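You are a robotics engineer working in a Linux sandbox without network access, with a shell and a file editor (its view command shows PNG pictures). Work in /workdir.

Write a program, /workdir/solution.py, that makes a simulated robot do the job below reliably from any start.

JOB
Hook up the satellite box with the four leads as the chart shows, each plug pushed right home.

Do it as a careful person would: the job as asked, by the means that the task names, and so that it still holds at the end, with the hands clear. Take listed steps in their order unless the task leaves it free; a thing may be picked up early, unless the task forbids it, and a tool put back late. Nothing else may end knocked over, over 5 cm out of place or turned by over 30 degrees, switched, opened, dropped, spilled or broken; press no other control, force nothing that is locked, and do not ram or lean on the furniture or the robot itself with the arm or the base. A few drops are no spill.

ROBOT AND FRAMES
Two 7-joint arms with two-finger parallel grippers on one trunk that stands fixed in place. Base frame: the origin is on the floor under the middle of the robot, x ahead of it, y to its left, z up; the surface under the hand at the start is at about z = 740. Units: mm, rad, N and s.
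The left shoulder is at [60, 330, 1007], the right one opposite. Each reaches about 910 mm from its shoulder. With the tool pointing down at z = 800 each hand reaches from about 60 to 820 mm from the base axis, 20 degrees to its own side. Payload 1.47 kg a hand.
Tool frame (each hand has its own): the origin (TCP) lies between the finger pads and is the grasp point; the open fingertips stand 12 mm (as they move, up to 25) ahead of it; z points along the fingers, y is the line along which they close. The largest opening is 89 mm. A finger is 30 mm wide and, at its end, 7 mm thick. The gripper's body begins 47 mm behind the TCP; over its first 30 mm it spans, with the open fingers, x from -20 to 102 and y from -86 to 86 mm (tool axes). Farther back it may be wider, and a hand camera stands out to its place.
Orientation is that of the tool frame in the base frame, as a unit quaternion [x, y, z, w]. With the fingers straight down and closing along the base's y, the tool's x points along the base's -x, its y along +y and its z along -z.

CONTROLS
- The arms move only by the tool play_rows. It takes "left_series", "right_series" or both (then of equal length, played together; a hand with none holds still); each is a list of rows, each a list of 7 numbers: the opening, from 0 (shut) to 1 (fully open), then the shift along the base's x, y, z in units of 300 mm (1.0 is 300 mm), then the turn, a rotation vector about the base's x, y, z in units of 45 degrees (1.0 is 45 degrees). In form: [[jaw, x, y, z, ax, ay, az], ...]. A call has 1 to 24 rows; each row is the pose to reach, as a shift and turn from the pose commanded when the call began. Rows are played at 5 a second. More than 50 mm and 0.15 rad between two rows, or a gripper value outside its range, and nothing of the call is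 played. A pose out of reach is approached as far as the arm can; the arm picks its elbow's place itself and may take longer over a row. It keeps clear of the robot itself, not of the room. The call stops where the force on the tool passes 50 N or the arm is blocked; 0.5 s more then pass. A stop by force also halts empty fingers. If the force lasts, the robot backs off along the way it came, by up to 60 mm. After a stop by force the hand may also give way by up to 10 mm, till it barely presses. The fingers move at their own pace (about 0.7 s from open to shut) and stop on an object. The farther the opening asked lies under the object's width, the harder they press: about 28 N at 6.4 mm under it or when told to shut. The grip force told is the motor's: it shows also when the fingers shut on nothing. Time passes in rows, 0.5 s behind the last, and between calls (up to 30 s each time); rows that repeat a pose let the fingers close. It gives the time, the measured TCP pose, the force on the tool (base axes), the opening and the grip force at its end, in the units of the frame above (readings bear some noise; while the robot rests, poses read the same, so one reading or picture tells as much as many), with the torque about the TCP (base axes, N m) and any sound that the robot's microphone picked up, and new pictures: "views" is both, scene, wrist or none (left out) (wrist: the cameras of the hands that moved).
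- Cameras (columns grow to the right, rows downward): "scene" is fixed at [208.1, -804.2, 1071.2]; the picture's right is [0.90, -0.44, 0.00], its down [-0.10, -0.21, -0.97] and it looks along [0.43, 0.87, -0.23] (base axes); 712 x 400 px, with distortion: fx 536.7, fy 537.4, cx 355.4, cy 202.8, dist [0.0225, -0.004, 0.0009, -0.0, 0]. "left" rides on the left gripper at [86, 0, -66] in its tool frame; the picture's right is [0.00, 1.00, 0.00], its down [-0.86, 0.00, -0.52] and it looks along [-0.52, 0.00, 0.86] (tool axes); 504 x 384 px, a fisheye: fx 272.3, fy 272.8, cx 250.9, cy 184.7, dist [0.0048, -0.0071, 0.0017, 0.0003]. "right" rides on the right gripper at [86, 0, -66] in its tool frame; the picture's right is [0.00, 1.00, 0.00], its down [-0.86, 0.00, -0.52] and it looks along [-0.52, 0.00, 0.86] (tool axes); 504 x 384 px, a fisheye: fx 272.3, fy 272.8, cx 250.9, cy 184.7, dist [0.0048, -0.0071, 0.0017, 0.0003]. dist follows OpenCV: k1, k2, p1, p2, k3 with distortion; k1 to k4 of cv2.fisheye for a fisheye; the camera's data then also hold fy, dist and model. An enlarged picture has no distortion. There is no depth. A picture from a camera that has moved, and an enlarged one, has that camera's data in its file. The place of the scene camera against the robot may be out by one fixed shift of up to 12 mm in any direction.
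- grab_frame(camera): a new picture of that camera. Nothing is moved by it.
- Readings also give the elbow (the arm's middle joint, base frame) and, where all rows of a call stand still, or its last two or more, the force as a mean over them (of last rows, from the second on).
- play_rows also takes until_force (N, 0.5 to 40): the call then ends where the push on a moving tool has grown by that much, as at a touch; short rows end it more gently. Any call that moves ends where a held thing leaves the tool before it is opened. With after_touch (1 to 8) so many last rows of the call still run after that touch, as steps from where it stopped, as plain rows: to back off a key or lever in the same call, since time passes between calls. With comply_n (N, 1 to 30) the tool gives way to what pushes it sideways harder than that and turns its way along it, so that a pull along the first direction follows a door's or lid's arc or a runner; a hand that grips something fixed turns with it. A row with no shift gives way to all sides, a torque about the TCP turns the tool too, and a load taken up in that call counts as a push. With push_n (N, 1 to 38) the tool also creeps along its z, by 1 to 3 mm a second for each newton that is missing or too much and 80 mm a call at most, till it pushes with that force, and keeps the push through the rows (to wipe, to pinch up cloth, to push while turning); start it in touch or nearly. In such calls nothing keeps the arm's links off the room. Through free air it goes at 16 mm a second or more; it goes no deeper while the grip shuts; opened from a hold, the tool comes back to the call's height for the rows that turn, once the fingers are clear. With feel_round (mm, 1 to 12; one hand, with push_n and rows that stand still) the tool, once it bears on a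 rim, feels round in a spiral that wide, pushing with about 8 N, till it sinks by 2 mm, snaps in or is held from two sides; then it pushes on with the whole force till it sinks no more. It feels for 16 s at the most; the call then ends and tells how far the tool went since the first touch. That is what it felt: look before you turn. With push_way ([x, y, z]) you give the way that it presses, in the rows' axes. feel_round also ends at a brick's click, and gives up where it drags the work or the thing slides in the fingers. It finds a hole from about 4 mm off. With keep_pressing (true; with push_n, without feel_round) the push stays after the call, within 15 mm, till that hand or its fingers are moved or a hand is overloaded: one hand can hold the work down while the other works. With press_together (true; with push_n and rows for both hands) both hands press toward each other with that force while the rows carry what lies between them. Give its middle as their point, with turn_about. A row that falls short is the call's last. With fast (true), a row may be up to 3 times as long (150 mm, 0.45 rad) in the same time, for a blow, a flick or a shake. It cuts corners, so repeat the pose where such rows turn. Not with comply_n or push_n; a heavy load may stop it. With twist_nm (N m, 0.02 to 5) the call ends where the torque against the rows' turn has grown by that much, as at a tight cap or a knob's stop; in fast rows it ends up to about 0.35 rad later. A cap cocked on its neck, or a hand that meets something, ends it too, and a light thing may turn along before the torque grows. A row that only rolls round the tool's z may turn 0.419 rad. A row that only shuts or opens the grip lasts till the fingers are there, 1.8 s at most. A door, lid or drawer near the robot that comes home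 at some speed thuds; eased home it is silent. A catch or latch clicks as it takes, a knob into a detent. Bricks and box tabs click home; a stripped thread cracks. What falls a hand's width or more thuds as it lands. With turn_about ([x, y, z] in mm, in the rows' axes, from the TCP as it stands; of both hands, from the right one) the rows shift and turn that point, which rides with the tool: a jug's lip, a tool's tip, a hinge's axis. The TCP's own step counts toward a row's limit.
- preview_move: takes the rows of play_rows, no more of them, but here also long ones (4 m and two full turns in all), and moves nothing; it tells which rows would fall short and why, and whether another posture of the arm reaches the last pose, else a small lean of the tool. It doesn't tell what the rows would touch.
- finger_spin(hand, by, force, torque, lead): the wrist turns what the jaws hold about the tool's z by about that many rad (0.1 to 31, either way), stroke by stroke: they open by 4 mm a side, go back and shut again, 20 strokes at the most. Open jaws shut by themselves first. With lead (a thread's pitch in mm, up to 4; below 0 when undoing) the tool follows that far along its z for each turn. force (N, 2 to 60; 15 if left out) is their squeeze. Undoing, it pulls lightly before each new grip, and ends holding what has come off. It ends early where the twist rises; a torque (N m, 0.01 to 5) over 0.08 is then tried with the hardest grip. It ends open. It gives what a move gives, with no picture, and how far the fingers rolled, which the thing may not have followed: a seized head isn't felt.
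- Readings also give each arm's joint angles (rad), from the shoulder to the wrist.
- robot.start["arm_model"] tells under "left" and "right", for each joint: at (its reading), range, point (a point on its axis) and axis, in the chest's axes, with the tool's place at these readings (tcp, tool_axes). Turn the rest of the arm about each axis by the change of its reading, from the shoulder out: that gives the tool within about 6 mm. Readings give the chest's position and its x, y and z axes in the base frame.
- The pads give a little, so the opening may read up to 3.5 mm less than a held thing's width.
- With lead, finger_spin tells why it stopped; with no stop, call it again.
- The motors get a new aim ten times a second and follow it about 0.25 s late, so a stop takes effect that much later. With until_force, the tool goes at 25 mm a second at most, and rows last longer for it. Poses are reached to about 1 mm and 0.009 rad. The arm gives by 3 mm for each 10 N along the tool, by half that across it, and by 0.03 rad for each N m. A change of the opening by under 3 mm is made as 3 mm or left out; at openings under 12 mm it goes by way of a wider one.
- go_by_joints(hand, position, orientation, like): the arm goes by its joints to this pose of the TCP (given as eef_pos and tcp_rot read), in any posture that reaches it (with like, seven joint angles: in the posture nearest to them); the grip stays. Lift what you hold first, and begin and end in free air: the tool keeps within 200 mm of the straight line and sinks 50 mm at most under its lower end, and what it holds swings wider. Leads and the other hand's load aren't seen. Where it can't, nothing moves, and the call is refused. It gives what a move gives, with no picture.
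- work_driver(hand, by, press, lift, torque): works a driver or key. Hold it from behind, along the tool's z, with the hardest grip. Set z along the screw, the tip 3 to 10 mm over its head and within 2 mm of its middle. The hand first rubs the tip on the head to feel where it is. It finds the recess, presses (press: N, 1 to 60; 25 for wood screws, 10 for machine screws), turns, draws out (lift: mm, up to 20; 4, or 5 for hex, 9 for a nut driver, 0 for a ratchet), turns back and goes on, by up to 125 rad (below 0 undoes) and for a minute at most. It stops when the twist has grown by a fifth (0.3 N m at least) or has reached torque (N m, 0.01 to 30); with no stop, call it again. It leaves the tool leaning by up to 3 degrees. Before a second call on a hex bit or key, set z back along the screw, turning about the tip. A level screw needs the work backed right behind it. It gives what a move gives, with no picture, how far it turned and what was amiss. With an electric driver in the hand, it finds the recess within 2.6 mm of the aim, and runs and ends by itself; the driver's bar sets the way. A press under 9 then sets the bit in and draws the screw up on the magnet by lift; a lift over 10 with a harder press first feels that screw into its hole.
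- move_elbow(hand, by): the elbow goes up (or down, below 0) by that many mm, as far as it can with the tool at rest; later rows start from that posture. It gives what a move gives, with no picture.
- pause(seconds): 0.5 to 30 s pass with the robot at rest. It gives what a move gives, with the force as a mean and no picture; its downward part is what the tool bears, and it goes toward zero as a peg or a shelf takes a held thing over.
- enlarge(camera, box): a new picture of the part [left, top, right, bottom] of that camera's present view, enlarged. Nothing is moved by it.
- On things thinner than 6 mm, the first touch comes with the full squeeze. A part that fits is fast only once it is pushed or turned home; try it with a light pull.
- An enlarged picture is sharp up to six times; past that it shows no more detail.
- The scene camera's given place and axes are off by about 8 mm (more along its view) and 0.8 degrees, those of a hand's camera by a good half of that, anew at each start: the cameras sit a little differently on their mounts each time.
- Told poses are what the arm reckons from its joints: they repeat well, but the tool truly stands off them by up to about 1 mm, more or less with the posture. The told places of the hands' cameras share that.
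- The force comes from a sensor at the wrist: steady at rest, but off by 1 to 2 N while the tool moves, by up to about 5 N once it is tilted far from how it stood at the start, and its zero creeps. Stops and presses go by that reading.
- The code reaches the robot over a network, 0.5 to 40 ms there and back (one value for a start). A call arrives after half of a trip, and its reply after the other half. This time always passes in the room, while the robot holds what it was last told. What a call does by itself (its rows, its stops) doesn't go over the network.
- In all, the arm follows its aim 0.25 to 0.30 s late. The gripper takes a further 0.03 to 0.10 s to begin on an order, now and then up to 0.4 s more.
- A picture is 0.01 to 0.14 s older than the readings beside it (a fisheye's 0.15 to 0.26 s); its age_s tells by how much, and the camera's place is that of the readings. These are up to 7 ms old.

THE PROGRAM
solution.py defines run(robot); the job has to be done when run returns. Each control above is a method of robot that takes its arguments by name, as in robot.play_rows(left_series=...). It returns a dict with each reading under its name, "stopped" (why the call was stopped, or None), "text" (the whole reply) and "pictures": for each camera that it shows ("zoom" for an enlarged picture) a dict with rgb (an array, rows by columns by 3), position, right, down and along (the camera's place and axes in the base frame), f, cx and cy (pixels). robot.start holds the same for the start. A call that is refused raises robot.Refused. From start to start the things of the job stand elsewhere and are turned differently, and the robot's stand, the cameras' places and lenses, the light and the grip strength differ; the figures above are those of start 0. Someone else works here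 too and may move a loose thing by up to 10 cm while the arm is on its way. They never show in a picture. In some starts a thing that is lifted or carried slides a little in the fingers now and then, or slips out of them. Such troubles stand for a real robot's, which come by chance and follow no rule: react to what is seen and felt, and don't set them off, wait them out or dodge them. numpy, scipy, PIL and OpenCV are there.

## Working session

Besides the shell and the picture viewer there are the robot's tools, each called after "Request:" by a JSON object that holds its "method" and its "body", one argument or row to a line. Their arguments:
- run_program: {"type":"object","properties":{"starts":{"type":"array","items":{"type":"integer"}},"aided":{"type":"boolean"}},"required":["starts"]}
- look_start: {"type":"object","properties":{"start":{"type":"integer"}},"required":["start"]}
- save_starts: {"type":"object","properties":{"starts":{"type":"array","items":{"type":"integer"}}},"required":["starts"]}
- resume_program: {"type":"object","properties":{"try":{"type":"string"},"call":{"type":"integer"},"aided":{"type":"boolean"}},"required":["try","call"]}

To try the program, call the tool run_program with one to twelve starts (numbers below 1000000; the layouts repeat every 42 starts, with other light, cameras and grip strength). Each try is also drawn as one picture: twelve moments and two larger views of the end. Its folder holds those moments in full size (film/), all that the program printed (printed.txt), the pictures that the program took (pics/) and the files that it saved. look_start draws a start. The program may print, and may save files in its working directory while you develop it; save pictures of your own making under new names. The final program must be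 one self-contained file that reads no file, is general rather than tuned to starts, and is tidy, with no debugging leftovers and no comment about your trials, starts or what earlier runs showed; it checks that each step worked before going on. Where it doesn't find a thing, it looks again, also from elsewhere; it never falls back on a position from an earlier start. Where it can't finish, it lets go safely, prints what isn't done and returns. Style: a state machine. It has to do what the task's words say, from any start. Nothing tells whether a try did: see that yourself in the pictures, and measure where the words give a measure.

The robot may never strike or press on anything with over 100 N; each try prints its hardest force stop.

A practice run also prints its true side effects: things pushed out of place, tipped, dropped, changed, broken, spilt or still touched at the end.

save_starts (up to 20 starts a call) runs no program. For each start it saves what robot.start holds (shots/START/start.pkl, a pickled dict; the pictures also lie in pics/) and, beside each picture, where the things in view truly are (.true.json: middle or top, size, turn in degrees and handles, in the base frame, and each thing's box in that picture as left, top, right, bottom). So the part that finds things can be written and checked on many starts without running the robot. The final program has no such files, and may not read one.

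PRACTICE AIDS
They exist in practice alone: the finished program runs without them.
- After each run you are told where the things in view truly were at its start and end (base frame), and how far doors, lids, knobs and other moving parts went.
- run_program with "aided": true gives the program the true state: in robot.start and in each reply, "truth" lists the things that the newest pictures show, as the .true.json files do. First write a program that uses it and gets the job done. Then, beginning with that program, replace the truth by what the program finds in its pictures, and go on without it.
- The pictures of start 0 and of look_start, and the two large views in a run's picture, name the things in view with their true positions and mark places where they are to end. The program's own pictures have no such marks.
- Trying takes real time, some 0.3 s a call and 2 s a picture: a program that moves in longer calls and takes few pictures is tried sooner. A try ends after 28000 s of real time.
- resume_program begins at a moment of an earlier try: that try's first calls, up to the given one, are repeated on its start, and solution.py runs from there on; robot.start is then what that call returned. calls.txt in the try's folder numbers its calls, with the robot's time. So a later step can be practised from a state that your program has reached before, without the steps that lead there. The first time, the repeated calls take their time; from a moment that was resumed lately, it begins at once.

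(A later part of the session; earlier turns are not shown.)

```bash
cd /workdir && cat parts/70_job.py | head -420
```

```text
# --------------------------------------------------------- the state machine

class State(Enum):
    SURVEY = "survey"
    CALIBRATE = "calibrate_cameras"
    CHOOSE = "choose"
    MEASURE = "measure_socket"
    INSPECT = "inspect_plug"
    CLEAR = "drag_clear"
    GRASP = "grasp"
    CARRY = "carry"
    ALIGN = "align"
    ENTER = "enter"
    WITHDRAW = "withdraw"
    BRACE = "brace"
    PUSH = "push"
    RELEASE = "release"
    CHECK = "check"
    PUT_DOWN = "put_down"
    VERIFY = "verify"
    FINISH = "finish"


@dataclass
class Task:
    """One plug on its way into one socket."""
    colour: str
    end: tuple
    plug: Pose               # where it was found
    grip: Pose = None        # the tool as it takes the plug
    opening: float = 0.0
    held: Pose = None        # the plug in the tool's frame
    socket: Pose = None
    lean: float = LEANS[0]
    misses: int = 0          # pushes that met the plate beside the hole
    steady: bool = False     # the socket's device is fixed or held
    pushes: int = 0          # pushes that left the plug in the socket

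    @property
    def lead(self):
        return CHART[self.colour]


ENDS = {end: colour for colour, lead in CHART.items() for end in lead.ends}
SURVEYOR = {"box": "left", "television": "right", "outlet": "left", "speaker": "right"}
MOST_TRIES = 8
MOST_SLIDE = 42.0        # of a loose device, from all pushes together
STAND_OFF = 17.0         # from the nose to the socket while they are lined up
CARRY_Z = TABLE_Z + 85
STEADY_PUSH = 9.0        # the loose devices stand still under this force
HARDEST_PUSH = 27.0
SHOVES = ((9, 13), (12,), (17,))     # brisk strokes that a device's mass holds against, for each push in turn


class Job:
    def __init__(self, robot):
        self.robot = robot
        self.arms = {hand: Arm(robot, hand) for hand in SIDE}
        self.faces = {}          # where each device is
        self.found_at = {}       # and where it stood before its first plug
        self.taken = set()       # sockets with a plug in them
        self.seated = set()      # those whose plug was seen right home
        self.tries = Counter()
        self.task = None

    def run(self):
        state = State.SURVEY
        while state is not None:
            log(state.name, self.task and (self.task.colour, self.task.end))  #D
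            state = getattr(self, state.value)()

    # -- helpers

    @property
    def arm(self):
        return self.arms[self.task.lead.hand]

    @property
    def helper(self):
        return next(arm for arm in self.arms.values() if arm is not self.arm)

    def socket(self, end):
        name, label = end
        face = self.faces[name]
        return Pose(face([0, DEVICES[name].sockets[label].offset, 0]), heading(face.yaw))

    def home_pose(self, end):
        """The pose of a plug that is right home in that socket."""
        return self.socket(end).nudged([-BODY / 2, 0, 0, 0, 0, 0])

    def plugged(self, colour):
        return [self.home_pose(end) for end in CHART[colour].ends if end in self.taken]

    def obstacles(self):
        """The devices and the plugs that stick in them, as boxes."""
        boxes = [(face, low, high) for name, face in self.faces.items() for low, high in solids(name)]
        for end in self.taken:
            corners = plug_corners(ENDS[end], 2)
            boxes.append((self.home_pose(end), corners.min(axis=0), corners.max(axis=0)))
        return boxes

    def leeway(self, name):
        """How much farther that device may slide."""
        middle = [DEVICES[name].size[1] / 2, 0, 0]
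        return MOST_SLIDE - np.linalg.norm(self.faces[name](middle) - self.found_at[name](middle))

    def park(self, arm):
        y = self.faces["box"].place[1] if "box" in self.faces else 0.0
        rest = Pose(np.array([370.0, y + arm.side * 400, 1020.0]), hand_axes(0, 0))
        if np.linalg.norm(arm.pose.place - rest.place) > 30:
            arm.travel(rest)
            log("   parked", arm.hand, np.array(arm.joints))  #D
        if arm.twisted and np.linalg.norm(arm.pose.place - rest.place) < 30:
            arm.untwist()

    def make_room(self, arm):
        for other in self.arms.values():
            if other is not arm or arm.twisted:
                self.park(other)

    def go_to_first(self, arm, poses, opening=WIDEST):
        """Take the hand to the first of these poses that is free and in reach."""
        for pose in poses:
            if clearance(pose(hand_points(opening)), self.obstacles()) > 10 and arm.can_travel(pose):
                return arm.travel(pose, opening)
        return False

    def hover(self, place):
        """Take the working hand to where it looks down on that place."""
        return self.go_to_first(self.arm, [self.arm.viewpoint(place, 0, slant * DEG, 205, lean * DEG)
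                                           for slant, lean in ((6, -8), (15, 0), (28, 14))])

    def search(self, name, arm):
        """Look for a device from one place after another."""
        best, best_score = None, 0.5
        for x, y in ((400, 240), (400, 120), (400, 360), (330, 240)):
            if y < 200:
                self.make_room(arm)
            arm.travel(Pose(np.array([x, arm.side * y, 916.0]), hand_axes(0, 30 * DEG)))
            face, score = FaceFinder(arm.picture()).find(name, self.faces)
            log("   search", name, round(score, 2), face and face.place)  #D
            if score > best_score:
                best, best_score = face, score
            if best_score > 0.8:
                break
        if best is not None:
            self.faces[name] = best
        return best is not None

    def look_at_socket(self, end):
        """Measure a device afresh from close by that socket.  Gives the picture, or None if it isn't there."""
        name, arm = end[0], self.arms[CHART[ENDS[end]].hand]
        self.make_room(arm)
        for _ in range(3):
            socket = self.socket(end)
            if not self.go_to_first(arm, [arm.viewpoint(socket.place, yaw, slant * DEG, 185, lean * DEG)
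                                          for slant, lean in ((40, 12), (50, 22)) for yaw in (socket.yaw, 0.0)]):
                return None
            view = arm.zoom(socket.place, 70 if name == "speaker" else 115)
            if DEVICES[name].screwed_down and end in self.taken:
                return view
            level = face_pose(*self.faces[name].place[:2], socket.yaw)
            found = measure_face(view, name, level, self.taken)
            if found is None:
                return None
            self.faces[name] = found[0]
            log("   socket", self.socket(end).place, round(found[0].yaw / DEG, 1), "moved", self.socket(end).place - socket.place, "mid", found[0]([DEVICES[name].size[1] / 2, 0, 0]))  #D
            if np.linalg.norm(self.socket(end).place - socket.place) < 6 and abs(found[0].yaw - socket.yaw) < 3 * DEG:
                return view
        return None

    def find_socket(self, end):
        """As look_at_socket, but a device that has been moved is looked for."""
        view = self.look_at_socket(end)
        if view is None and self.search(end[0], self.arms[SURVEYOR[end[0]]]):
            view = self.look_at_socket(end)
        return view

    def look_at_seat(self, end):
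        """See if a socket still holds its plug and if that is right home.  Gives the plug's pose, if it is there."""
        view = self.find_socket(end)
        if view is None:
            return None
        home = self.home_pose(end)
        plug, share = max((fit_plug(view, ENDS[end], home, [4, 0.7, 0.2, 0.1, 0.02, 0.02], (-gap, 0, 0, 0, 0, 0))
                           for gap in (0, 5, 9)), key=lambda item: item[1])
        gap = -home.local(plug.place)[0]
        log("   SEAT", end, round(gap, 1), round(share, 2), home.local(plug.place))  #D
        self.seated.discard(end)
        if share < 0.45:
            self.taken.discard(end)
            return None
        if gap < (0.8 if self.leeway(end[0]) > 15 else 1.5):
            self.seated.add(end)
        return plug

    def overview(self, arm):
        """The loose plugs of that hand's leads as tasks, each with the map that shows it."""
        tasks = {}
        wanted = {colour: [end for end in lead.ends if end not in self.taken]
                  for colour, lead in CHART.items() if lead.hand == arm.hand and set(lead.ends) - self.taken}
        box = self.faces["box"].place
        for back, out, least in ((215, 215, 0.84), (160, 330, 0.84), (250, 100, 0.8), (280, 250, 0.7)):
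            if len(tasks) == len(wanted):
                break
            if out < 200:
                self.make_room(arm)
            below = np.array([box[0] - back, box[1] + arm.side * out, TABLE_Z])
            if not self.go_to_first(arm, [arm.viewpoint(below, 0, 0, 330, lean * DEG) for lean in (-8, 0)]):
                continue
            table = TableMap(arm.picture(), np.r_[box[0] - 120, below[1:]], (250, 400), self.faces)
            for colour, ends in wanted.items():
                plugs = table.plugs(colour, self.plugged(colour), least)[:len(ends)]
                if colour not in tasks and len(plugs) == len(ends):
                    plugs.sort(key=lambda plug: -plug.place[1])
                    tasks[colour] = [(Task(colour, end, plug), table) for end, plug in zip(ends, plugs)]
        return [item for items in tasks.values() for item in items]

    def look_in_hand(self):
        """Find the plug between the fingers.  Gives the picture, or None if it is gone or badly held."""
        arm, task = self.arm, self.task
        if abs(arm.width - task.lead.width) > 2.5:
            return None
        plug = arm.pose @ task.held
        view = arm.zoom(plug([5, 0, 0]), 56)
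        keep("look", task.colour, plug)  #D
        plug = fit_held_plug(view, task.colour, plug)
        if plug is None:
            return None
        task.held = arm.pose.inverse() @ plug
        return view if good_hold(task.held) else None

    def before_socket(self, gap):
        """The tool pose that holds the plug's nose that far before the socket, on its line."""
        task = self.task
        return task.socket.nudged([-BODY / 2 - task.lead.nose - gap, 0, 0, 0, 0, 0]) @ task.held.inverse()

    def sighting_pose(self):
        """The tool pose before the socket from which the camera sees the hole over the plug."""
        task, tool = self.task, self.before_socket(STAND_OFF)
        return tool.shifted(-UP * (4 + hidden_up_to(task.socket, task.colour, tool @ task.held, tool(self.arm.mount.place))))

    def nose_tip(self):
        """Where the held plug's nose ends, in the frame of its socket."""
        task = self.task
        return task.socket.local((self.arm.pose @ task.held)([BODY / 2 + task.lead.nose, 0, 0]))

    def press(self, force):
        """Feed the plug in, giving way sideways, till it is pushed with that force or should be home."""
        arm, task = self.arm, self.task
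        for _ in range(40):
            depth, load = self.nose_tip()[0], arm.load @ task.socket.axes
            log("      ", self.nose_tip(), load)  #D
            askew = np.linalg.norm(load[1:]) > max(2.0, -0.2 * load[0])
            enough = -load[0] > force or depth > task.lead.nose + 1.5
            if enough and not askew:
                return
            feed = 0.0 if enough or askew else 2.0 if depth > 4 else 1.3
            arm.nudge(task.socket.axes @ np.r_[feed, 0.2 * load[1:]], rest=2)

    # -- states

    def survey(self):
        found = all(self.search(name, self.arms[hand]) for name, hand in SURVEYOR.items())
        return State.CALIBRATE if found else State.FINISH

    def calibrate_cameras(self):
        for arm in self.arms.values():
            self.make_room(arm)
            face = self.faces["box"]
            point, views = face([0, arm.side * 75, 0]), []
            point[2] = TABLE_Z + SOCKET_HEIGHT
            for yaw, lean, distance in ((0, 35, 300), (-25, 25, 200), (0, 0, 190), (25, 25, 200), (0, 25, 170)):
                arm.travel(arm.viewpoint(point, arm.side * yaw * DEG, (lean + 31) * DEG, distance, lean * DEG))
                views.append(arm.zoom(point, 125))
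            for rise in (6, 1):
                sightings = list(filter(None, (measure_face(view, "box", face, rise=rise) for view in views)))
                fix, face, agreed = calibrate(sightings) if len(sightings) >= 4 else (arm.fix, face, False)
                for view in views:
                    view.fix = fix
            if not agreed:
                self.tries["survey"] += 1
                return State.SURVEY if self.tries["survey"] < 4 else State.FINISH
            arm.fix, self.faces["box"] = fix, face
            log("   fix", arm.fix * [1, 1, 1, 57, 57, 57, 100], face.place); keep("fix", arm.hand, arm.fix)  #D
        return State.CHOOSE

    def choose(self):
        if len(self.taken) == len(ENDS) or any("pop" in arm.sounds for arm in self.arms.values()):
            return State.VERIFY
        arms = sorted(self.arms.values(), key=lambda arm: arm.pose.place[2])
        found = [item for arm in arms for item in self.overview(arm)]

        def covers(task, other):
            x, y, _ = self.socket(task.end).local(other.plug.place)
            y *= 1 if task.end == task.lead.ends[1] else -1
            return other.colour != task.colour and x > -210 and -35 < y < 50

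        def cost(item):
            task, table = item
            return (10 * (free_opening(table, task.colour, task.plug) is None) + 4 * self.tries[task.end]
                    + sum(6 * covers(task, other) - covers(other, task) for other, _ in found)
                    + 2 * (task.colour in ("red", "green")) + 0.5 * (task.end[0] != "box"))

        log("   ", [(t.colour[0], t.end[0][0], *t.plug.place[:2].round().tolist(), round(t.plug.yaw / DEG), float(cost((t, m)))) for t, m in found])  #D
        open_tasks = [item for item in found if self.tries[item[0].end] < MOST_TRIES]
        if not open_tasks:
            return State.FINISH
        self.task = min(open_tasks, key=cost)[0]
        self.tries[self.task.end] += 1
        return State.MEASURE

    def measure_socket(self):
        end = self.task.end
        if self.find_socket(end) is None:
            return State.CHOOSE
        self.found_at.setdefault(end[0], self.faces[end[0]])
        self.task.socket = self.socket(end)
        return State.INSPECT

    def inspect_plug(self):
        arm, task = self.arm, self.task
        place = task.plug.place
        if not self.hover(place):
            return State.CHOOSE
        view = arm.zoom(place, 90)
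        table = TableMap(view, place, (80, 80), self.faces)
        plugs = [plug for plug in table.plugs(task.colour, self.plugged(task.colour))
                 if np.linalg.norm(plug.place - place) < 30]
        if not plugs:
            return State.CHOOSE
        task.plug, share = fit_plug(view, task.colour, plugs[0], [4, 4, 1, 0.3, 0.03, 0.2])
        opening = free_opening(table, task.colour, task.plug)
        log("   plug", task.plug.place, round(task.plug.yaw / DEG), round(share, 2), opening)  #D
        if opening is None:
            return State.CLEAR
        for lean in np.roll(LEANS, -(self.tries[task.end] // 2 % 2)):
            grip = grip_pose(task.plug, task.plug.yaw, lean)
            task.held = squared(grip.inverse() @ task.plug)
            if (is_clear([raised(grip, CARRY_Z), grip], hand_points(opening), self.obstacles(), 3)
                    and arm.can_travel(grip, raised(grip, CARRY_Z), self.before_socket(STAND_OFF),
                                       self.before_socket(-task.lead.nose - 20))):
                task.grip, task.opening, task.lean = grip, opening, lean
                return State.GRASP
        return State.CLEAR

    def drag_clear(self):
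        arm, task = self.arm, self.task
        if not self.hover(task.plug.place):
            return State.CHOOSE
        table = TableMap(arm.picture(), task.plug.place, (170, 190), self.faces)
        slack = np.linalg.norm(np.subtract(*(self.socket(end).place for end in task.lead.ends))) + 70

        def drawback(place):
            return 0.15 * np.linalg.norm(place.place - task.socket([-110, 0, 0])) + sum(
                3 * max(0, np.linalg.norm(place.place - other.place) - slack) for other in self.plugged(task.colour))

        places = resting_places(table, task.colour, task.plug, self.obstacles(), drawback)[:12]
        lying = lying_pose(task.colour, *task.plug.place[:2], task.plug.yaw)
        for pinch in pinches(table, task.colour, task.plug):
            hand = hand_points(pinch.opening)
            if not (is_clear([raised(pinch.tool, CARRY_Z), pinch.tool], hand, self.obstacles(), 3)
                    and arm.can_travel(pinch.tool)):
                continue
            for place in places:
                goal = place @ lying.inverse() @ pinch.tool
                if (is_clear([pinch.tool, goal, raised(goal, CARRY_Z)], hand, self.obstacles(), 3)
                        and arm.can_travel(pinch.tool, goal)):
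                    log("   drag", lying.local(pinch.tool.place), pinch.width, place.place - lying.place, round(place.yaw / DEG))  #D
                    arm.drag(pinch, goal)
                    return State.CHOOSE
        return State.CHOOSE

    def grasp(self):
        arm, task = self.arm, self.task
        in_socket = task.end in self.taken
        failed = State.CHECK if in_socket else State.CLEAR
        if not arm.travel(task.grip.shifted(UP * 50), task.opening):
            return failed
        if not in_socket:
            view = arm.zoom(task.plug.place, 55)
            plug, share = max((fit_plug(view, task.colour, task.plug, [0.4, 2, 4, 0.3, 0.15, 0.03], (0, 0, rise, 0, 0, 0))
                               for rise in (0, 5, 10)), key=lambda item: item[1])
            log("   again", plug.place, round(plug.pitch / DEG, 1), round(np.arcsin(plug.axes[2, 1]) / DEG), round(share, 2))  #D
            if share < 0.5:
                return State.CHOOSE
            task.plug, task.grip = plug, grip_pose(plug, plug.yaw, task.lean)
        if not (arm.move(task.grip.shifted(UP * 16), until_force=4) and arm.move(task.grip, until_force=4, rest=2)):
            return failed
        arm.tare()
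        arm.grip(0.0)
        log("   grip", arm.width, task.grip.local(arm.pose.place), arm.load)  #D
        task.held = squared(arm.pose.inverse() @ task.plug)
        if abs(arm.width - task.lead.width) > 1.5:
            arm.grip(task.opening)
            return failed
        if not in_socket:
            return State.CARRY
        return State.BRACE if self.nose_tip()[0] > 4 else State.WITHDRAW

    def carry(self):
        arm, task = self.arm, self.task
        if not arm.move(raised(arm.pose, CARRY_Z), until_force=5) or self.look_in_hand() is None:
            return State.PUT_DOWN
        points = np.vstack([hand_points(task.lead.width), task.held(plug_corners(task.colour))])
        way = find_way(arm.pose, raised(self.before_socket(STAND_OFF + 10), CARRY_Z), points, self.obstacles())
        if way is None or not arm.move(*way, self.sighting_pose(), until_force=5, rest=2):
            return State.PUT_DOWN
        return State.ALIGN

    def align(self):
        arm, task = self.arm, self.task
        for _ in range(4):
            view = self.look_in_hand()
            socket = view and fit_hole(view, task.end, task.socket, task.colour, arm.pose @ task.held)
            keep("align", task.colour, task.end, arm.pose, task.held, task.socket, socket)  #D
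            if socket is None:
                break
            task.socket = socket
            goal = self.sighting_pose()
```

```bash
cd /workdir && cat parts/70_job.py | tail -n +421; cat parts/99_debug.py
```

```text
            if (np.linalg.norm(goal.place - arm.pose.place) < 2.5
                    and np.linalg.norm(turn_between(arm.pose.axes, goal.axes)) < 1.5 * DEG):
                return State.ENTER
            if not arm.move(goal, until_force=5, rest=2):
                break
        return State.PUT_DOWN

    def enter(self):
        arm, task = self.arm, self.task
        axes = task.socket.axes
        if not arm.move(self.before_socket(8), until_force=4, rest=3):
            return State.WITHDRAW
        arm.tare()
        for _ in range(30):
            tip = self.nose_tip()
            log("      ", tip, arm.load @ axes)  #D
            if -arm.load @ axes[:, 0] > 1 or tip[0] > 8:
                break
            swing = turn_between((arm.pose @ task.held).axes, axes) * (0.5 if tip[0] < -4 else 0)
            arm.nudge(axes @ np.r_[np.clip(-tip[0] / 3, 1.2, 4), 0.4 * ([0, 0.2] - tip[1:])], swing, rest=2)
        if tip[0] < 8:
            self.press(STEADY_PUSH)
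            depth = self.nose_tip()[0]
            if depth - tip[0] > 0.9 or 1.6 < depth < 4:
                return State.BRACE
        log("   PUSHED", task.colour, task.end, "MISS", self.nose_tip(), arm.load @ axes)  #D
        arm.ease_off()
        return State.WITHDRAW

    def withdraw(self):
        arm, task = self.arm, self.task
        task.misses += 1
        arm.move(arm.pose.shifted(-task.socket.axes[:, 0] * (self.nose_tip()[0] + STAND_OFF)), pace=4, rest=2)
        self.taken.discard(task.end)
        return State.ALIGN if task.misses < 3 else State.PUT_DOWN

    def brace(self):
        task, helper = self.task, self.helper
        name = task.end[0]
        task.steady = DEVICES[name].screwed_down
        if name == "box":
            face, (width, depth, height) = self.faces[name], DEVICES[name].size
            across = np.clip(face.local(task.socket.place)[1] + helper.side * 190, 25 - width / 2, width / 2 - 25)
            for back, lean, roll in ((0.6, 15, 15), (0.4, 30, 25), (0.7, 5, 30)):
                axes = hand_axes(0, lean * DEG, -helper.side * roll * DEG)
                spot = face([back * depth, across, height - SOCKET_HEIGHT])
                task.steady = task.steady or helper.hold_down(Pose(spot - axes[:, 2] * FINGER_REACH, axes))
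        return State.PUSH

    def push(self):
        arm, task = self.arm, self.task
        name, firm = task.end[0], HARDEST_PUSH + 5 * task.pushes
        leeway = self.leeway(name)
        for stroke in () if DEVICES[name].screwed_down else SHOVES[task.pushes]:
            self.press(firm if task.steady else STEADY_PUSH)
            stroke = min(stroke, leeway + task.lead.nose - 4 - self.nose_tip()[0])
            if "snap" not in arm.sounds and stroke > 0 and np.linalg.norm(arm.load) < HARDEST_PUSH:
                log("    shove", stroke)  #D
                arm.nudge(task.socket.axes[:, 0] * stroke, rest=3, fast=True)
        self.press(firm)
        log("   PUSHED", task.colour, task.end, "snap" in arm.sounds, self.nose_tip(), arm.load)  #D
        arm.sounds.discard("snap")
        return State.RELEASE

    def release(self):
        arm, task = self.arm, self.task
        name, forward = task.end[0], task.socket.axes[:, 0]
        if not DEVICES[name].screwed_down:
            self.faces[name] = self.faces[name].shifted(forward * max(0, self.nose_tip()[0] - task.lead.nose))
        arm.ease_off()
        arm.grip(task.lead.width + 10)
        self.taken.add(task.end)
        arm.move(arm.pose.shifted(UP * 30 - forward * 6), pace=10)
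        return State.CHECK

    def check(self):
        task = self.task
        task.pushes += 1
        plug = self.look_at_seat(task.end)
        if plug is None or task.end in self.seated or task.pushes > 2:
            return State.CHOOSE
        task.plug, task.socket, task.opening = plug, self.socket(task.end), task.lead.width + 12
        task.grip = grip_pose(plug, task.socket.yaw, task.lean)
        return State.GRASP

    def put_down(self):
        arm, task = self.arm, self.task
        if arm.width > 2:
            start = raised(arm.pose, CARRY_Z)
            way = find_way(start, raised(task.grip, CARRY_Z), hand_points(task.lead.width), self.obstacles()) or []
            if arm.move(start, *way, until_force=6):
                arm.move(arm.pose.shifted(UP * (task.grip.place[2] + 1 - arm.pose.place[2])), until_force=3)
        arm.grip(task.lead.width + 12)
        return State.CHOOSE

    def verify(self):
        for arm in self.arms.values():
            arm.sounds.discard("pop")
        for end in [end for end in ENDS if end in self.taken]:
            plug = self.look_at_seat(end)
            if plug is not None and end not in self.seated and self.tries[end] < MOST_TRIES:
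                self.tries[end] += 3
                self.task = Task(ENDS[end], end, plug)
                return State.CHECK
        return State.FINISH if len(self.taken) == len(ENDS) else State.CHOOSE

    def finish(self):
        for arm in sorted(self.arms.values(), key=lambda arm: arm.pose.place[2]):
            self.park(arm)
        for end, colour in ENDS.items():
            if end not in self.seated:
                print(f"Not done: the {colour} lead is not in the {end[0]}'s {end[1]} socket.")


def run(robot):
    Job(robot).run()
import pickle, traceback, sys  #D
np.set_printoptions(precision=1, suppress=True, linewidth=200, floatmode="fixed")  #D
KEPT, COUNT, LOG = [], Counter(), sys.stdout  #D
def log(*a): print(*[str(x).replace("\n", " | ") for x in a], *(["@%d p%d t%.0f" % (COUNT["call"], COUNT["pic"], COUNT["t"])] if str(a[0])[:1] != " " else []), file=LOG, flush=True)  #D
def keep(*a): KEPT.append((COUNT["pic"],) + tuple((x.place, x.axes) if isinstance(x, Pose) else x for x in a))  #D
class Spy:  #D
    def __init__(s, r): s.r, s.start, s.Refused = r, r.start, r.Refused  #D
    def __getattr__(s, n):  #D
        def f(**k):  #D
            o = getattr(s.r, n)(**k); COUNT["call"] += 1; COUNT["t"] = o.get("clock", COUNT["t"])  #D
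            for p in o["pictures"].values():  #D
                COUNT["pic"] += 1; keep("pic", k.get("camera"), {a: b for a, b in p.items() if a != "rgb"}, o.get("truth"))  #D
            return o  #D
        return f  #D
def run(robot):  #D
    global LOG; LOG = open("log.txt", "w")  #D
    try: Job(Spy(robot)).run()  #D
    except Exception: traceback.print_exc(file=sys.stdout)  #D
    pickle.dump(KEPT, open("kept.pkl", "wb"))  #D
```

```bash
cd /workdir && cat parts/20_view.py parts/30_devices.py
```

```text
# ------------------------------------------------------------------ pictures

def sample(image, pixels):
    """The image's values at an array of (column, row) places, black outside it."""
    flat = np.clip(pixels, -1e4, 1e4).astype(np.float32).reshape(-1, 2)
    padded = np.zeros((-(-len(flat) // 1024) * 1024, 2), np.float32)
    padded[:len(flat)] = flat
    values = cv2.remap(image, padded.reshape(-1, 1024, 2), None, cv2.INTER_LINEAR)
    return values.reshape(-1, *image.shape[2:])[:len(flat)].reshape(pixels.shape[:-1] + image.shape[2:])


class View:
    """A picture with its camera.  fix corrects the camera's place, axes and focal length."""

    def __init__(self, picture, fix):
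        self.rgb = np.asarray(picture["rgb"], np.float32)
        self.grey = self.rgb.mean(axis=2)
        axes = np.array([picture["right"], picture["down"], picture["along"]], float).T
        self.told = Pose(np.array(picture["position"], float), Rotation.from_matrix(axes).as_matrix())
        self.focal = np.array([picture["f"], picture.get("fy", picture["f"])])
        self.centre = np.array([picture["cx"], picture["cy"]])
        self.fisheye = picture["dist"] if picture.get("model") == "fisheye" else None
        self.fix = fix

    @property
    def eye(self):
        return self.told(self.fix[:3])

    def project(self, points, fix=None):
        fix = self.fix if fix is None else fix
        v = self.told.nudged(fix).local(points)
        if self.fisheye is None:
            flat = v[..., :2] / np.maximum(v[..., 2:], 1.0)
        else:
            radius = np.maximum(np.hypot(v[..., 0], v[..., 1]), 1e-9)
            angle = np.arctan2(radius, v[..., 2])
            angle = angle * np.polyval([*self.fisheye[::-1], 1.0], angle ** 2)
            flat = v[..., :2] * (angle / radius)[..., None]
        return flat * self.focal * (1 + fix[6]) + self.centre

    def shows(self, pixels, margin=2):
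        rows, columns = self.grey.shape
        inside = ((pixels > margin) & (pixels < [columns - 1 - margin, rows - 1 - margin])).all(axis=-1)
        if self.fisheye is not None:
            inside &= np.linalg.norm(pixels - self.centre, axis=-1) < 1.03 * self.focal[0]
        return inside

    def scale(self, point):
        """Pixels for each mm at that point."""
        return self.focal[0] / np.linalg.norm(point - self.eye)


@dataclass
class Edges:
    """Edge points of a model (in its frame) and where a picture shows them."""
    view: View
    points: np.ndarray
    outward: np.ndarray
    kinds: np.ndarray
    seen: np.ndarray
    normals: np.ndarray

    def misses(self, pose, swell=0.0, fix=None):
        """How far the model's edges lie outside those seen, in pixels."""
        pixels = self.view.project(pose(self.points + self.outward * np.reshape(swell, (-1, 1))), fix)
        return ((pixels - self.seen) * self.normals).sum(axis=1)


def edge_frames(view, pose, model):
    """Places, directions and outward normals in the picture of a model's edge points."""
    points, along, outward, _ = model
    pixels = view.project(pose(points))
    tangents = unit(view.project(pose(points + 0.1 * along)) - pixels)
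    normals = tangents[:, ::-1] * [1, -1]
    normals *= np.sign(((view.project(pose(points + 0.1 * outward)) - pixels) * normals).sum(axis=1))[:, None]
    return pixels, tangents, normals


def find_edges(view, pose, model, reach, strength):
    """Search across each edge of the model, reach pixels either way, for the clearest step.

    strength rates a step from the colours just inside and just outside it; 1 is barely enough.
    """
    pixels, tangents, normals = edge_frames(view, pose, model)
    steps = np.arange(-np.ceil(reach) - 3, np.ceil(reach) + 3.1, 0.5)
    grid = (pixels[:, None, None] + normals[:, None, None] * steps[None, :, None, None]
            + tangents[:, None, None] * np.arange(-2.0, 3.0)[None, None, :, None])
    profile = ndimage.gaussian_filter1d(sample(view.rgb, grid).mean(axis=2), 1.5, axis=1)
    rating = strength(profile[:, :-6], profile[:, 6:])
    steps = steps[3:-3]
    peaks = (rating[:, 1:-1] >= rating[:, :-2]) & (rating[:, 1:-1] > rating[:, 2:])
    weighted = peaks * rating[:, 1:-1] * np.exp(-0.5 * (steps[1:-1] / reach) ** 2)
    best = weighted.argmax(axis=1) + 1
    before, top, after = (rating[np.arange(len(best)), best + k] for k in (-1, 0, 1))
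    shift = steps[best] + 0.25 * (after - before) / np.maximum(2 * top - before - after, 1e-6)
    good = (weighted.max(axis=1) > 0) & (top > 1) & view.shows(pixels, reach + 4)
    return Edges(view, model[0][good], model[2][good], model[3][good],
                 (pixels + normals * shift[:, None])[good], normals[good])


def soften(errors):
    """Errors (in sigmas) reshaped so that least squares cares little for outliers."""
    return np.sign(errors) * np.sqrt(2 * np.log1p(0.5 * errors ** 2))


def line_edge(start, end, outward, kind, spacing):
    start, end = np.asarray(start, float), np.asarray(end, float)
    count = max(2, int(np.linalg.norm(end - start) / spacing))
    return [(start + (end - start) * (k + 0.5) / count, unit(end - start), outward, kind) for k in range(count)]


def as_model(rows):
    """Rows of (point, direction, outward, kind) as four arrays."""
    return tuple(np.array(column) for column in zip(*rows))


# ------------------------------------------------------- seeing the devices
# A device's pose is that of its face: the origin in the middle of the row of
# sockets, x into the device, y to the left.

HOLE_EDGE, PLATE_EDGE = 0, 1
FACE_ROWS = (24.0, -24.0)


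def face_pose(x, y, yaw, rise=0.0):
    return Pose(np.array([x, y, TABLE_Z + SOCKET_HEIGHT + rise]), heading(yaw))


def detail(image):
    return image - cv2.blur(image, (17, 17))


def draw_face(name, pitch):
    """What a device's face looks like from the front, at pitch mm for each pixel."""
    device, fine = DEVICES[name], 8
    face, plate, ink = device.shades
    columns, rows = int((device.size[0] - 6) / pitch), int((FACE_ROWS[0] - FACE_ROWS[1]) / pitch)
    y, z = np.meshgrid(((columns * fine - 1) / 2 - np.arange(columns * fine)) * pitch / fine,
                       FACE_ROWS[0] - (np.arange(rows * fine) + 0.5) * pitch / fine)
    image = np.full(y.shape, face, np.float32)
    for label, socket in device.sockets.items():
        across = socket.offset - y
        image[(abs(across) < PLATE[0] / 2) & (abs(z) < PLATE[1] / 2)] = plate
        if len(socket.hole) == 1:
            image[np.hypot(across, z) < socket.hole[0] / 2] = 0.05
        else:
            image[(abs(across) < socket.hole[0] / 2) & (abs(z) < socket.hole[1] / 2)] = 0.05
        text = cv2.putText(np.zeros((80, 400), np.uint8), label, (10, 60), cv2.FONT_HERSHEY_SIMPLEX, 2, 1, 8)
        left, top, width, height = cv2.boundingRect(text)
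        cover = sample(text.astype(np.float32), np.stack(
            [left + (across / socket.label[0] + 0.5) * width,
             top + ((16.5 - z) / socket.label[1] + 0.5) * height], axis=-1))
        image += cover * (ink - image)
    return cv2.GaussianBlur(cv2.resize(image, (columns, rows), interpolation=cv2.INTER_AREA), (0, 0), 0.8)


class FaceFinder:
    """Finds the devices' faces in a wide picture by trying upright planes against their drawings."""
    PITCH = 2.0

    def __init__(self, view):
        self.camera = view.told.nudged(view.fix)
        self.lens = np.array([[250.0, 0, 400], [0, 250.0, 260], [0, 0, 1]])
        column, row = np.meshgrid(np.arange(800.0), np.arange(520.0))
        rays = np.stack([column, row, np.ones_like(row)], axis=-1) @ np.linalg.inv(self.lens).T
        self.rgb = cv2.GaussianBlur(sample(view.rgb, view.project(self.camera(100 * rays))), (0, 0), 0.7)
        self.grey = self.rgb.mean(axis=2)

    def front(self, image, face, columns, rows):
        """The picture laid on the plane of that face."""
        corner = self.camera.local(face([0, (columns - 1) * self.PITCH / 2, FACE_ROWS[0] - self.PITCH / 2]))
        steps = -self.PITCH * self.camera.axes.T @ face.axes[:, 1:]
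        return cv2.warpPerspective(image, self.lens @ np.column_stack([steps, corner]), (columns, rows),
                                   flags=cv2.INTER_LINEAR | cv2.WARP_INVERSE_MAP)

    def likeness(self, drawing, face):
        patch = detail(self.front(self.grey, face, *drawing.shape[::-1]))
        return float(cv2.matchTemplate(patch, drawing, cv2.TM_CCOEFF_NORMED)[0, 0]) if patch.std() > 2 else 0.0

    def is_brown(self, face):
        """Is the face much redder than the light things on it?"""
        colours = self.front(self.rgb, face, 50, 24).reshape(-1, 3) + 5
        light = colours[np.argsort(colours.sum(axis=1))[-60:]].mean(axis=0)
        red, _, blue = np.median(colours, axis=0) / light
        return red > 1.4 * blue

    def find(self, name, others):
        """The best place for that device clear of the others, and how well it matches (up to 1)."""
        drawing = detail(draw_face(name, self.PITCH))
        rows, columns = drawing.shape
        guesses = []
        for yaw in np.arange(-44, 45, 4 if name == "box" else 8) * DEG:
            for distance in np.geomspace(120, 620, 130):
                plane = face_pose(*(self.camera.place + distance * ahead(yaw))[:2], yaw)
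                strip = detail(self.front(self.grey, plane, 560, rows))
                scores = cv2.matchTemplate(strip, drawing, cv2.TM_CCOEFF_NORMED)[0]
                scores[scores > 0.99] = 0
                for k in np.flatnonzero((scores == ndimage.maximum_filter1d(scores, 31)) & (scores > 0.3)):
                    guesses.append((scores[k], *plane([0, ((560 - columns) / 2 - k) * self.PITCH, 0])[:2], yaw, 0))
        best, tried = (None, 0.0), []
        for _, *guess in sorted(guesses, reverse=True):
            face = face_pose(*guess)
            if (any(np.linalg.norm(face.place - place) < 12 for place in tried)
                    or any(overlap(name, face, *other) for other in others.items() if other[0] != name)
                    or self.is_brown(face) != (name == "speaker")):
                continue
            tried.append(face.place)
            fit = minimize(lambda p: (p[3] / 70) ** 2 - self.likeness(drawing, face_pose(*p)), guess,
                           method="Nelder-Mead", options={
                "initial_simplex": guess + np.vstack([np.zeros(4), np.diag([2, 2, 0.04, 2])]), "maxfev": 250})
            if -fit.fun > best[1]:
                best = (face_pose(*fit.x), -fit.fun)
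            if len(tried) == 8:
                break
        return best


def overlap(name, face, other_name, other_face):
    """Would a device at that place stand in the other one, or right before or behind it?"""
    return abs(face.place[1] - other_face.place[1]) < (DEVICES[name].size[0] + DEVICES[other_name].size[0]) / 2 - 30


def socket_model(name, holes, plates):
    """The edges of these sockets' holes and of these sockets' plates."""
    device, rows = DEVICES[name], []

    def rectangle(middle, width, height, kind, spacing):
        for sign in (1, -1):
            y, z = np.array([0, 1.0, 0]), sign * UP
            rows.extend(line_edge(middle + z * height / 2 - y * (width / 2 - 1),
                                  middle + z * height / 2 + y * (width / 2 - 1), z, kind, spacing))
            rows.extend(line_edge(middle + sign * y * width / 2 - z * (height / 2 - 1),
                                  middle + sign * y * width / 2 + z * (height / 2 - 1), sign * y, kind, spacing * 0.6))

    for label in holes:
        socket = device.sockets[label]
        middle = np.array([0.0, socket.offset, 0.0])
        if len(socket.hole) == 2:
            rectangle(middle, *socket.hole, HOLE_EDGE, 1.2)
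        else:
            for angle in np.arange(24) * np.pi / 12:
                out = np.array([0, np.cos(angle), np.sin(angle)])
                rows.append((middle + out * socket.hole[0] / 2, np.cross([1, 0, 0], out), out, HOLE_EDGE))
    for label in plates:
        rectangle(np.array([0.0, device.sockets[label].offset, 0.0]), *PLATE, PLATE_EDGE, 2.0)
    points, along, outward, kinds = as_model(rows)
    return points, along, np.where(kinds[:, None] == PLATE_EDGE, -outward, outward), kinds


def dark_to_light(inner, outer):
    return (outer - inner).mean(axis=-1) / 5


def fit_face(view, face, model, slack, reaches=(2.5, 1.2, 0.6)):
    """Fit a face to one picture.  slack: how far it may shift and turn.  Gives pose, edges and share found."""
    state, scale = np.zeros(8), view.scale(face.place)
    slack = np.r_[slack, 0.3, 0.3]
    for reach in reaches:
        edges = find_edges(view, face.nudged(state * slack), model, max(reach * scale, 2), dark_to_light)

        def misses(x):
            return edges.misses(face.nudged(x * slack), (x * slack)[6 + edges.kinds])

        sigma = max(0.4, 0.15 * reach * scale)
        state = least_squares(lambda x: np.r_[soften(misses(x) / sigma), x], state, method="lm").x
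    share = (abs(misses(state)) < max(1.0, 0.2 * scale)).sum() / len(model[0])
    return face.nudged(state * slack), edges, share


def centre_face(view, name, face, labels, holes, reach=14):
    """The face shifted so that these sockets lie on their images, keeping its height."""
    drawing = draw_face(name, 1.0)
    rows, columns = drawing.shape
    y = (columns - 1) / 2 - np.arange(-reach, columns + reach)
    z = FACE_ROWS[0] - 0.5 - np.arange(-reach, rows + reach)
    grid = np.stack(np.broadcast_arrays(0.0, y[None], z[:, None]), axis=-1)
    front = sample(cv2.GaussianBlur(view.grey, (0, 0), 0.7 * view.scale(face.place)), view.project(face(grid)))
    scores = 0
    for label in labels:
        left = int(columns / 2 - DEVICES[name].sockets[label].offset - 21)
        bare = np.ones((rows, 42), np.uint8)
        bare[int(FACE_ROWS[0]) - 7:, 10:-10] = label in holes
        scores += np.nan_to_num(cv2.matchTemplate(front[:, left:left + 42 + 2 * reach], drawing[:, left:left + 42],
                                                  cv2.TM_CCOEFF_NORMED, mask=bare), posinf=0, neginf=0) / len(labels)
    _, score, _, (column, row) = cv2.minMaxLoc(scores)
    middle = np.mean([DEVICES[name].sockets[label].offset for label in labels])
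    ray = face([0, middle + reach - column, reach - row]) - view.eye
    found = view.eye + ray * (face.place[2] - view.eye[2]) / ray[2]
    return face.shifted(found - face([0, middle, 0])), score


def measure_face(view, name, face, taken=(), rise=0.7):
    """A device's pose from a close picture of its sockets, with the edges; None if it isn't there."""
    device = DEVICES[name]
    labels = [label for label, socket in device.sockets.items()
              if view.shows(view.project(face([[0, socket.offset + k, 0] for k in (-20, 20)])), 8).all()]
    holes = [label for label in labels if (name, label) not in taken]
    plates = labels if device.shades[1] - device.shades[0] > 0.1 else []
    if not holes + plates:
        return None
    face, score = centre_face(view, name, face, labels, holes)
    slack = [4 + rise, 5, rise, 0.003, 0.003, 0.1 if plates or len(holes) > 1 else 0.002]
    face, edges, share = fit_face(view, face, socket_model(name, holes, plates), slack)
    if rise < 1: log("   face", name, round(score, 2), round(share, 2))  #D
    return (face, edges) if score > 0.45 and share > 0.45 else None


def calibrate(sightings):
    """From (face, edges) of one device seen from several places: the camera's fix, the face, and if all agree."""
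    face = sightings[-1][0]
    slack = np.r_[4, 4, 8, 0.006, 0.006, 0.006, 0.004,           # the camera
                  10, 10, 1.0, 0.002, 0.002, 0.05, 0.3, 0.3,     # the face and its edges
                  np.tile([0.25, 0.25, 0.25, 0.0005, 0.0005, 0.0005], len(sightings))]   # the arm, each time
    level = Pose(np.r_[face.place[:2], TABLE_Z + SOCKET_HEIGHT], heading(face.yaw))

    def errors(x):
        p = x * slack
        pose = level.nudged(p[7:13])
        return np.concatenate([0.5 * soften(edges.misses(pose.nudged(p[15 + 6 * k:21 + 6 * k]),
                                                         p[13 + edges.kinds], p[:7]) / sigma)
                               for k, (_, edges) in enumerate(sightings)] + [x])

    state = np.zeros(len(slack))
    for sigma in (3.0, 0.4):
        state = least_squares(errors, state, method="lm").x
    log("   calib", round(abs(state[15:]).max(), 1), round(np.mean(errors(state) ** 2), 3))  #D
    return (state * slack)[:7], level.nudged((state * slack)[7:13]), abs(state[15:]).max() < 6 and np.mean(errors(state) ** 2) < 0.4
```

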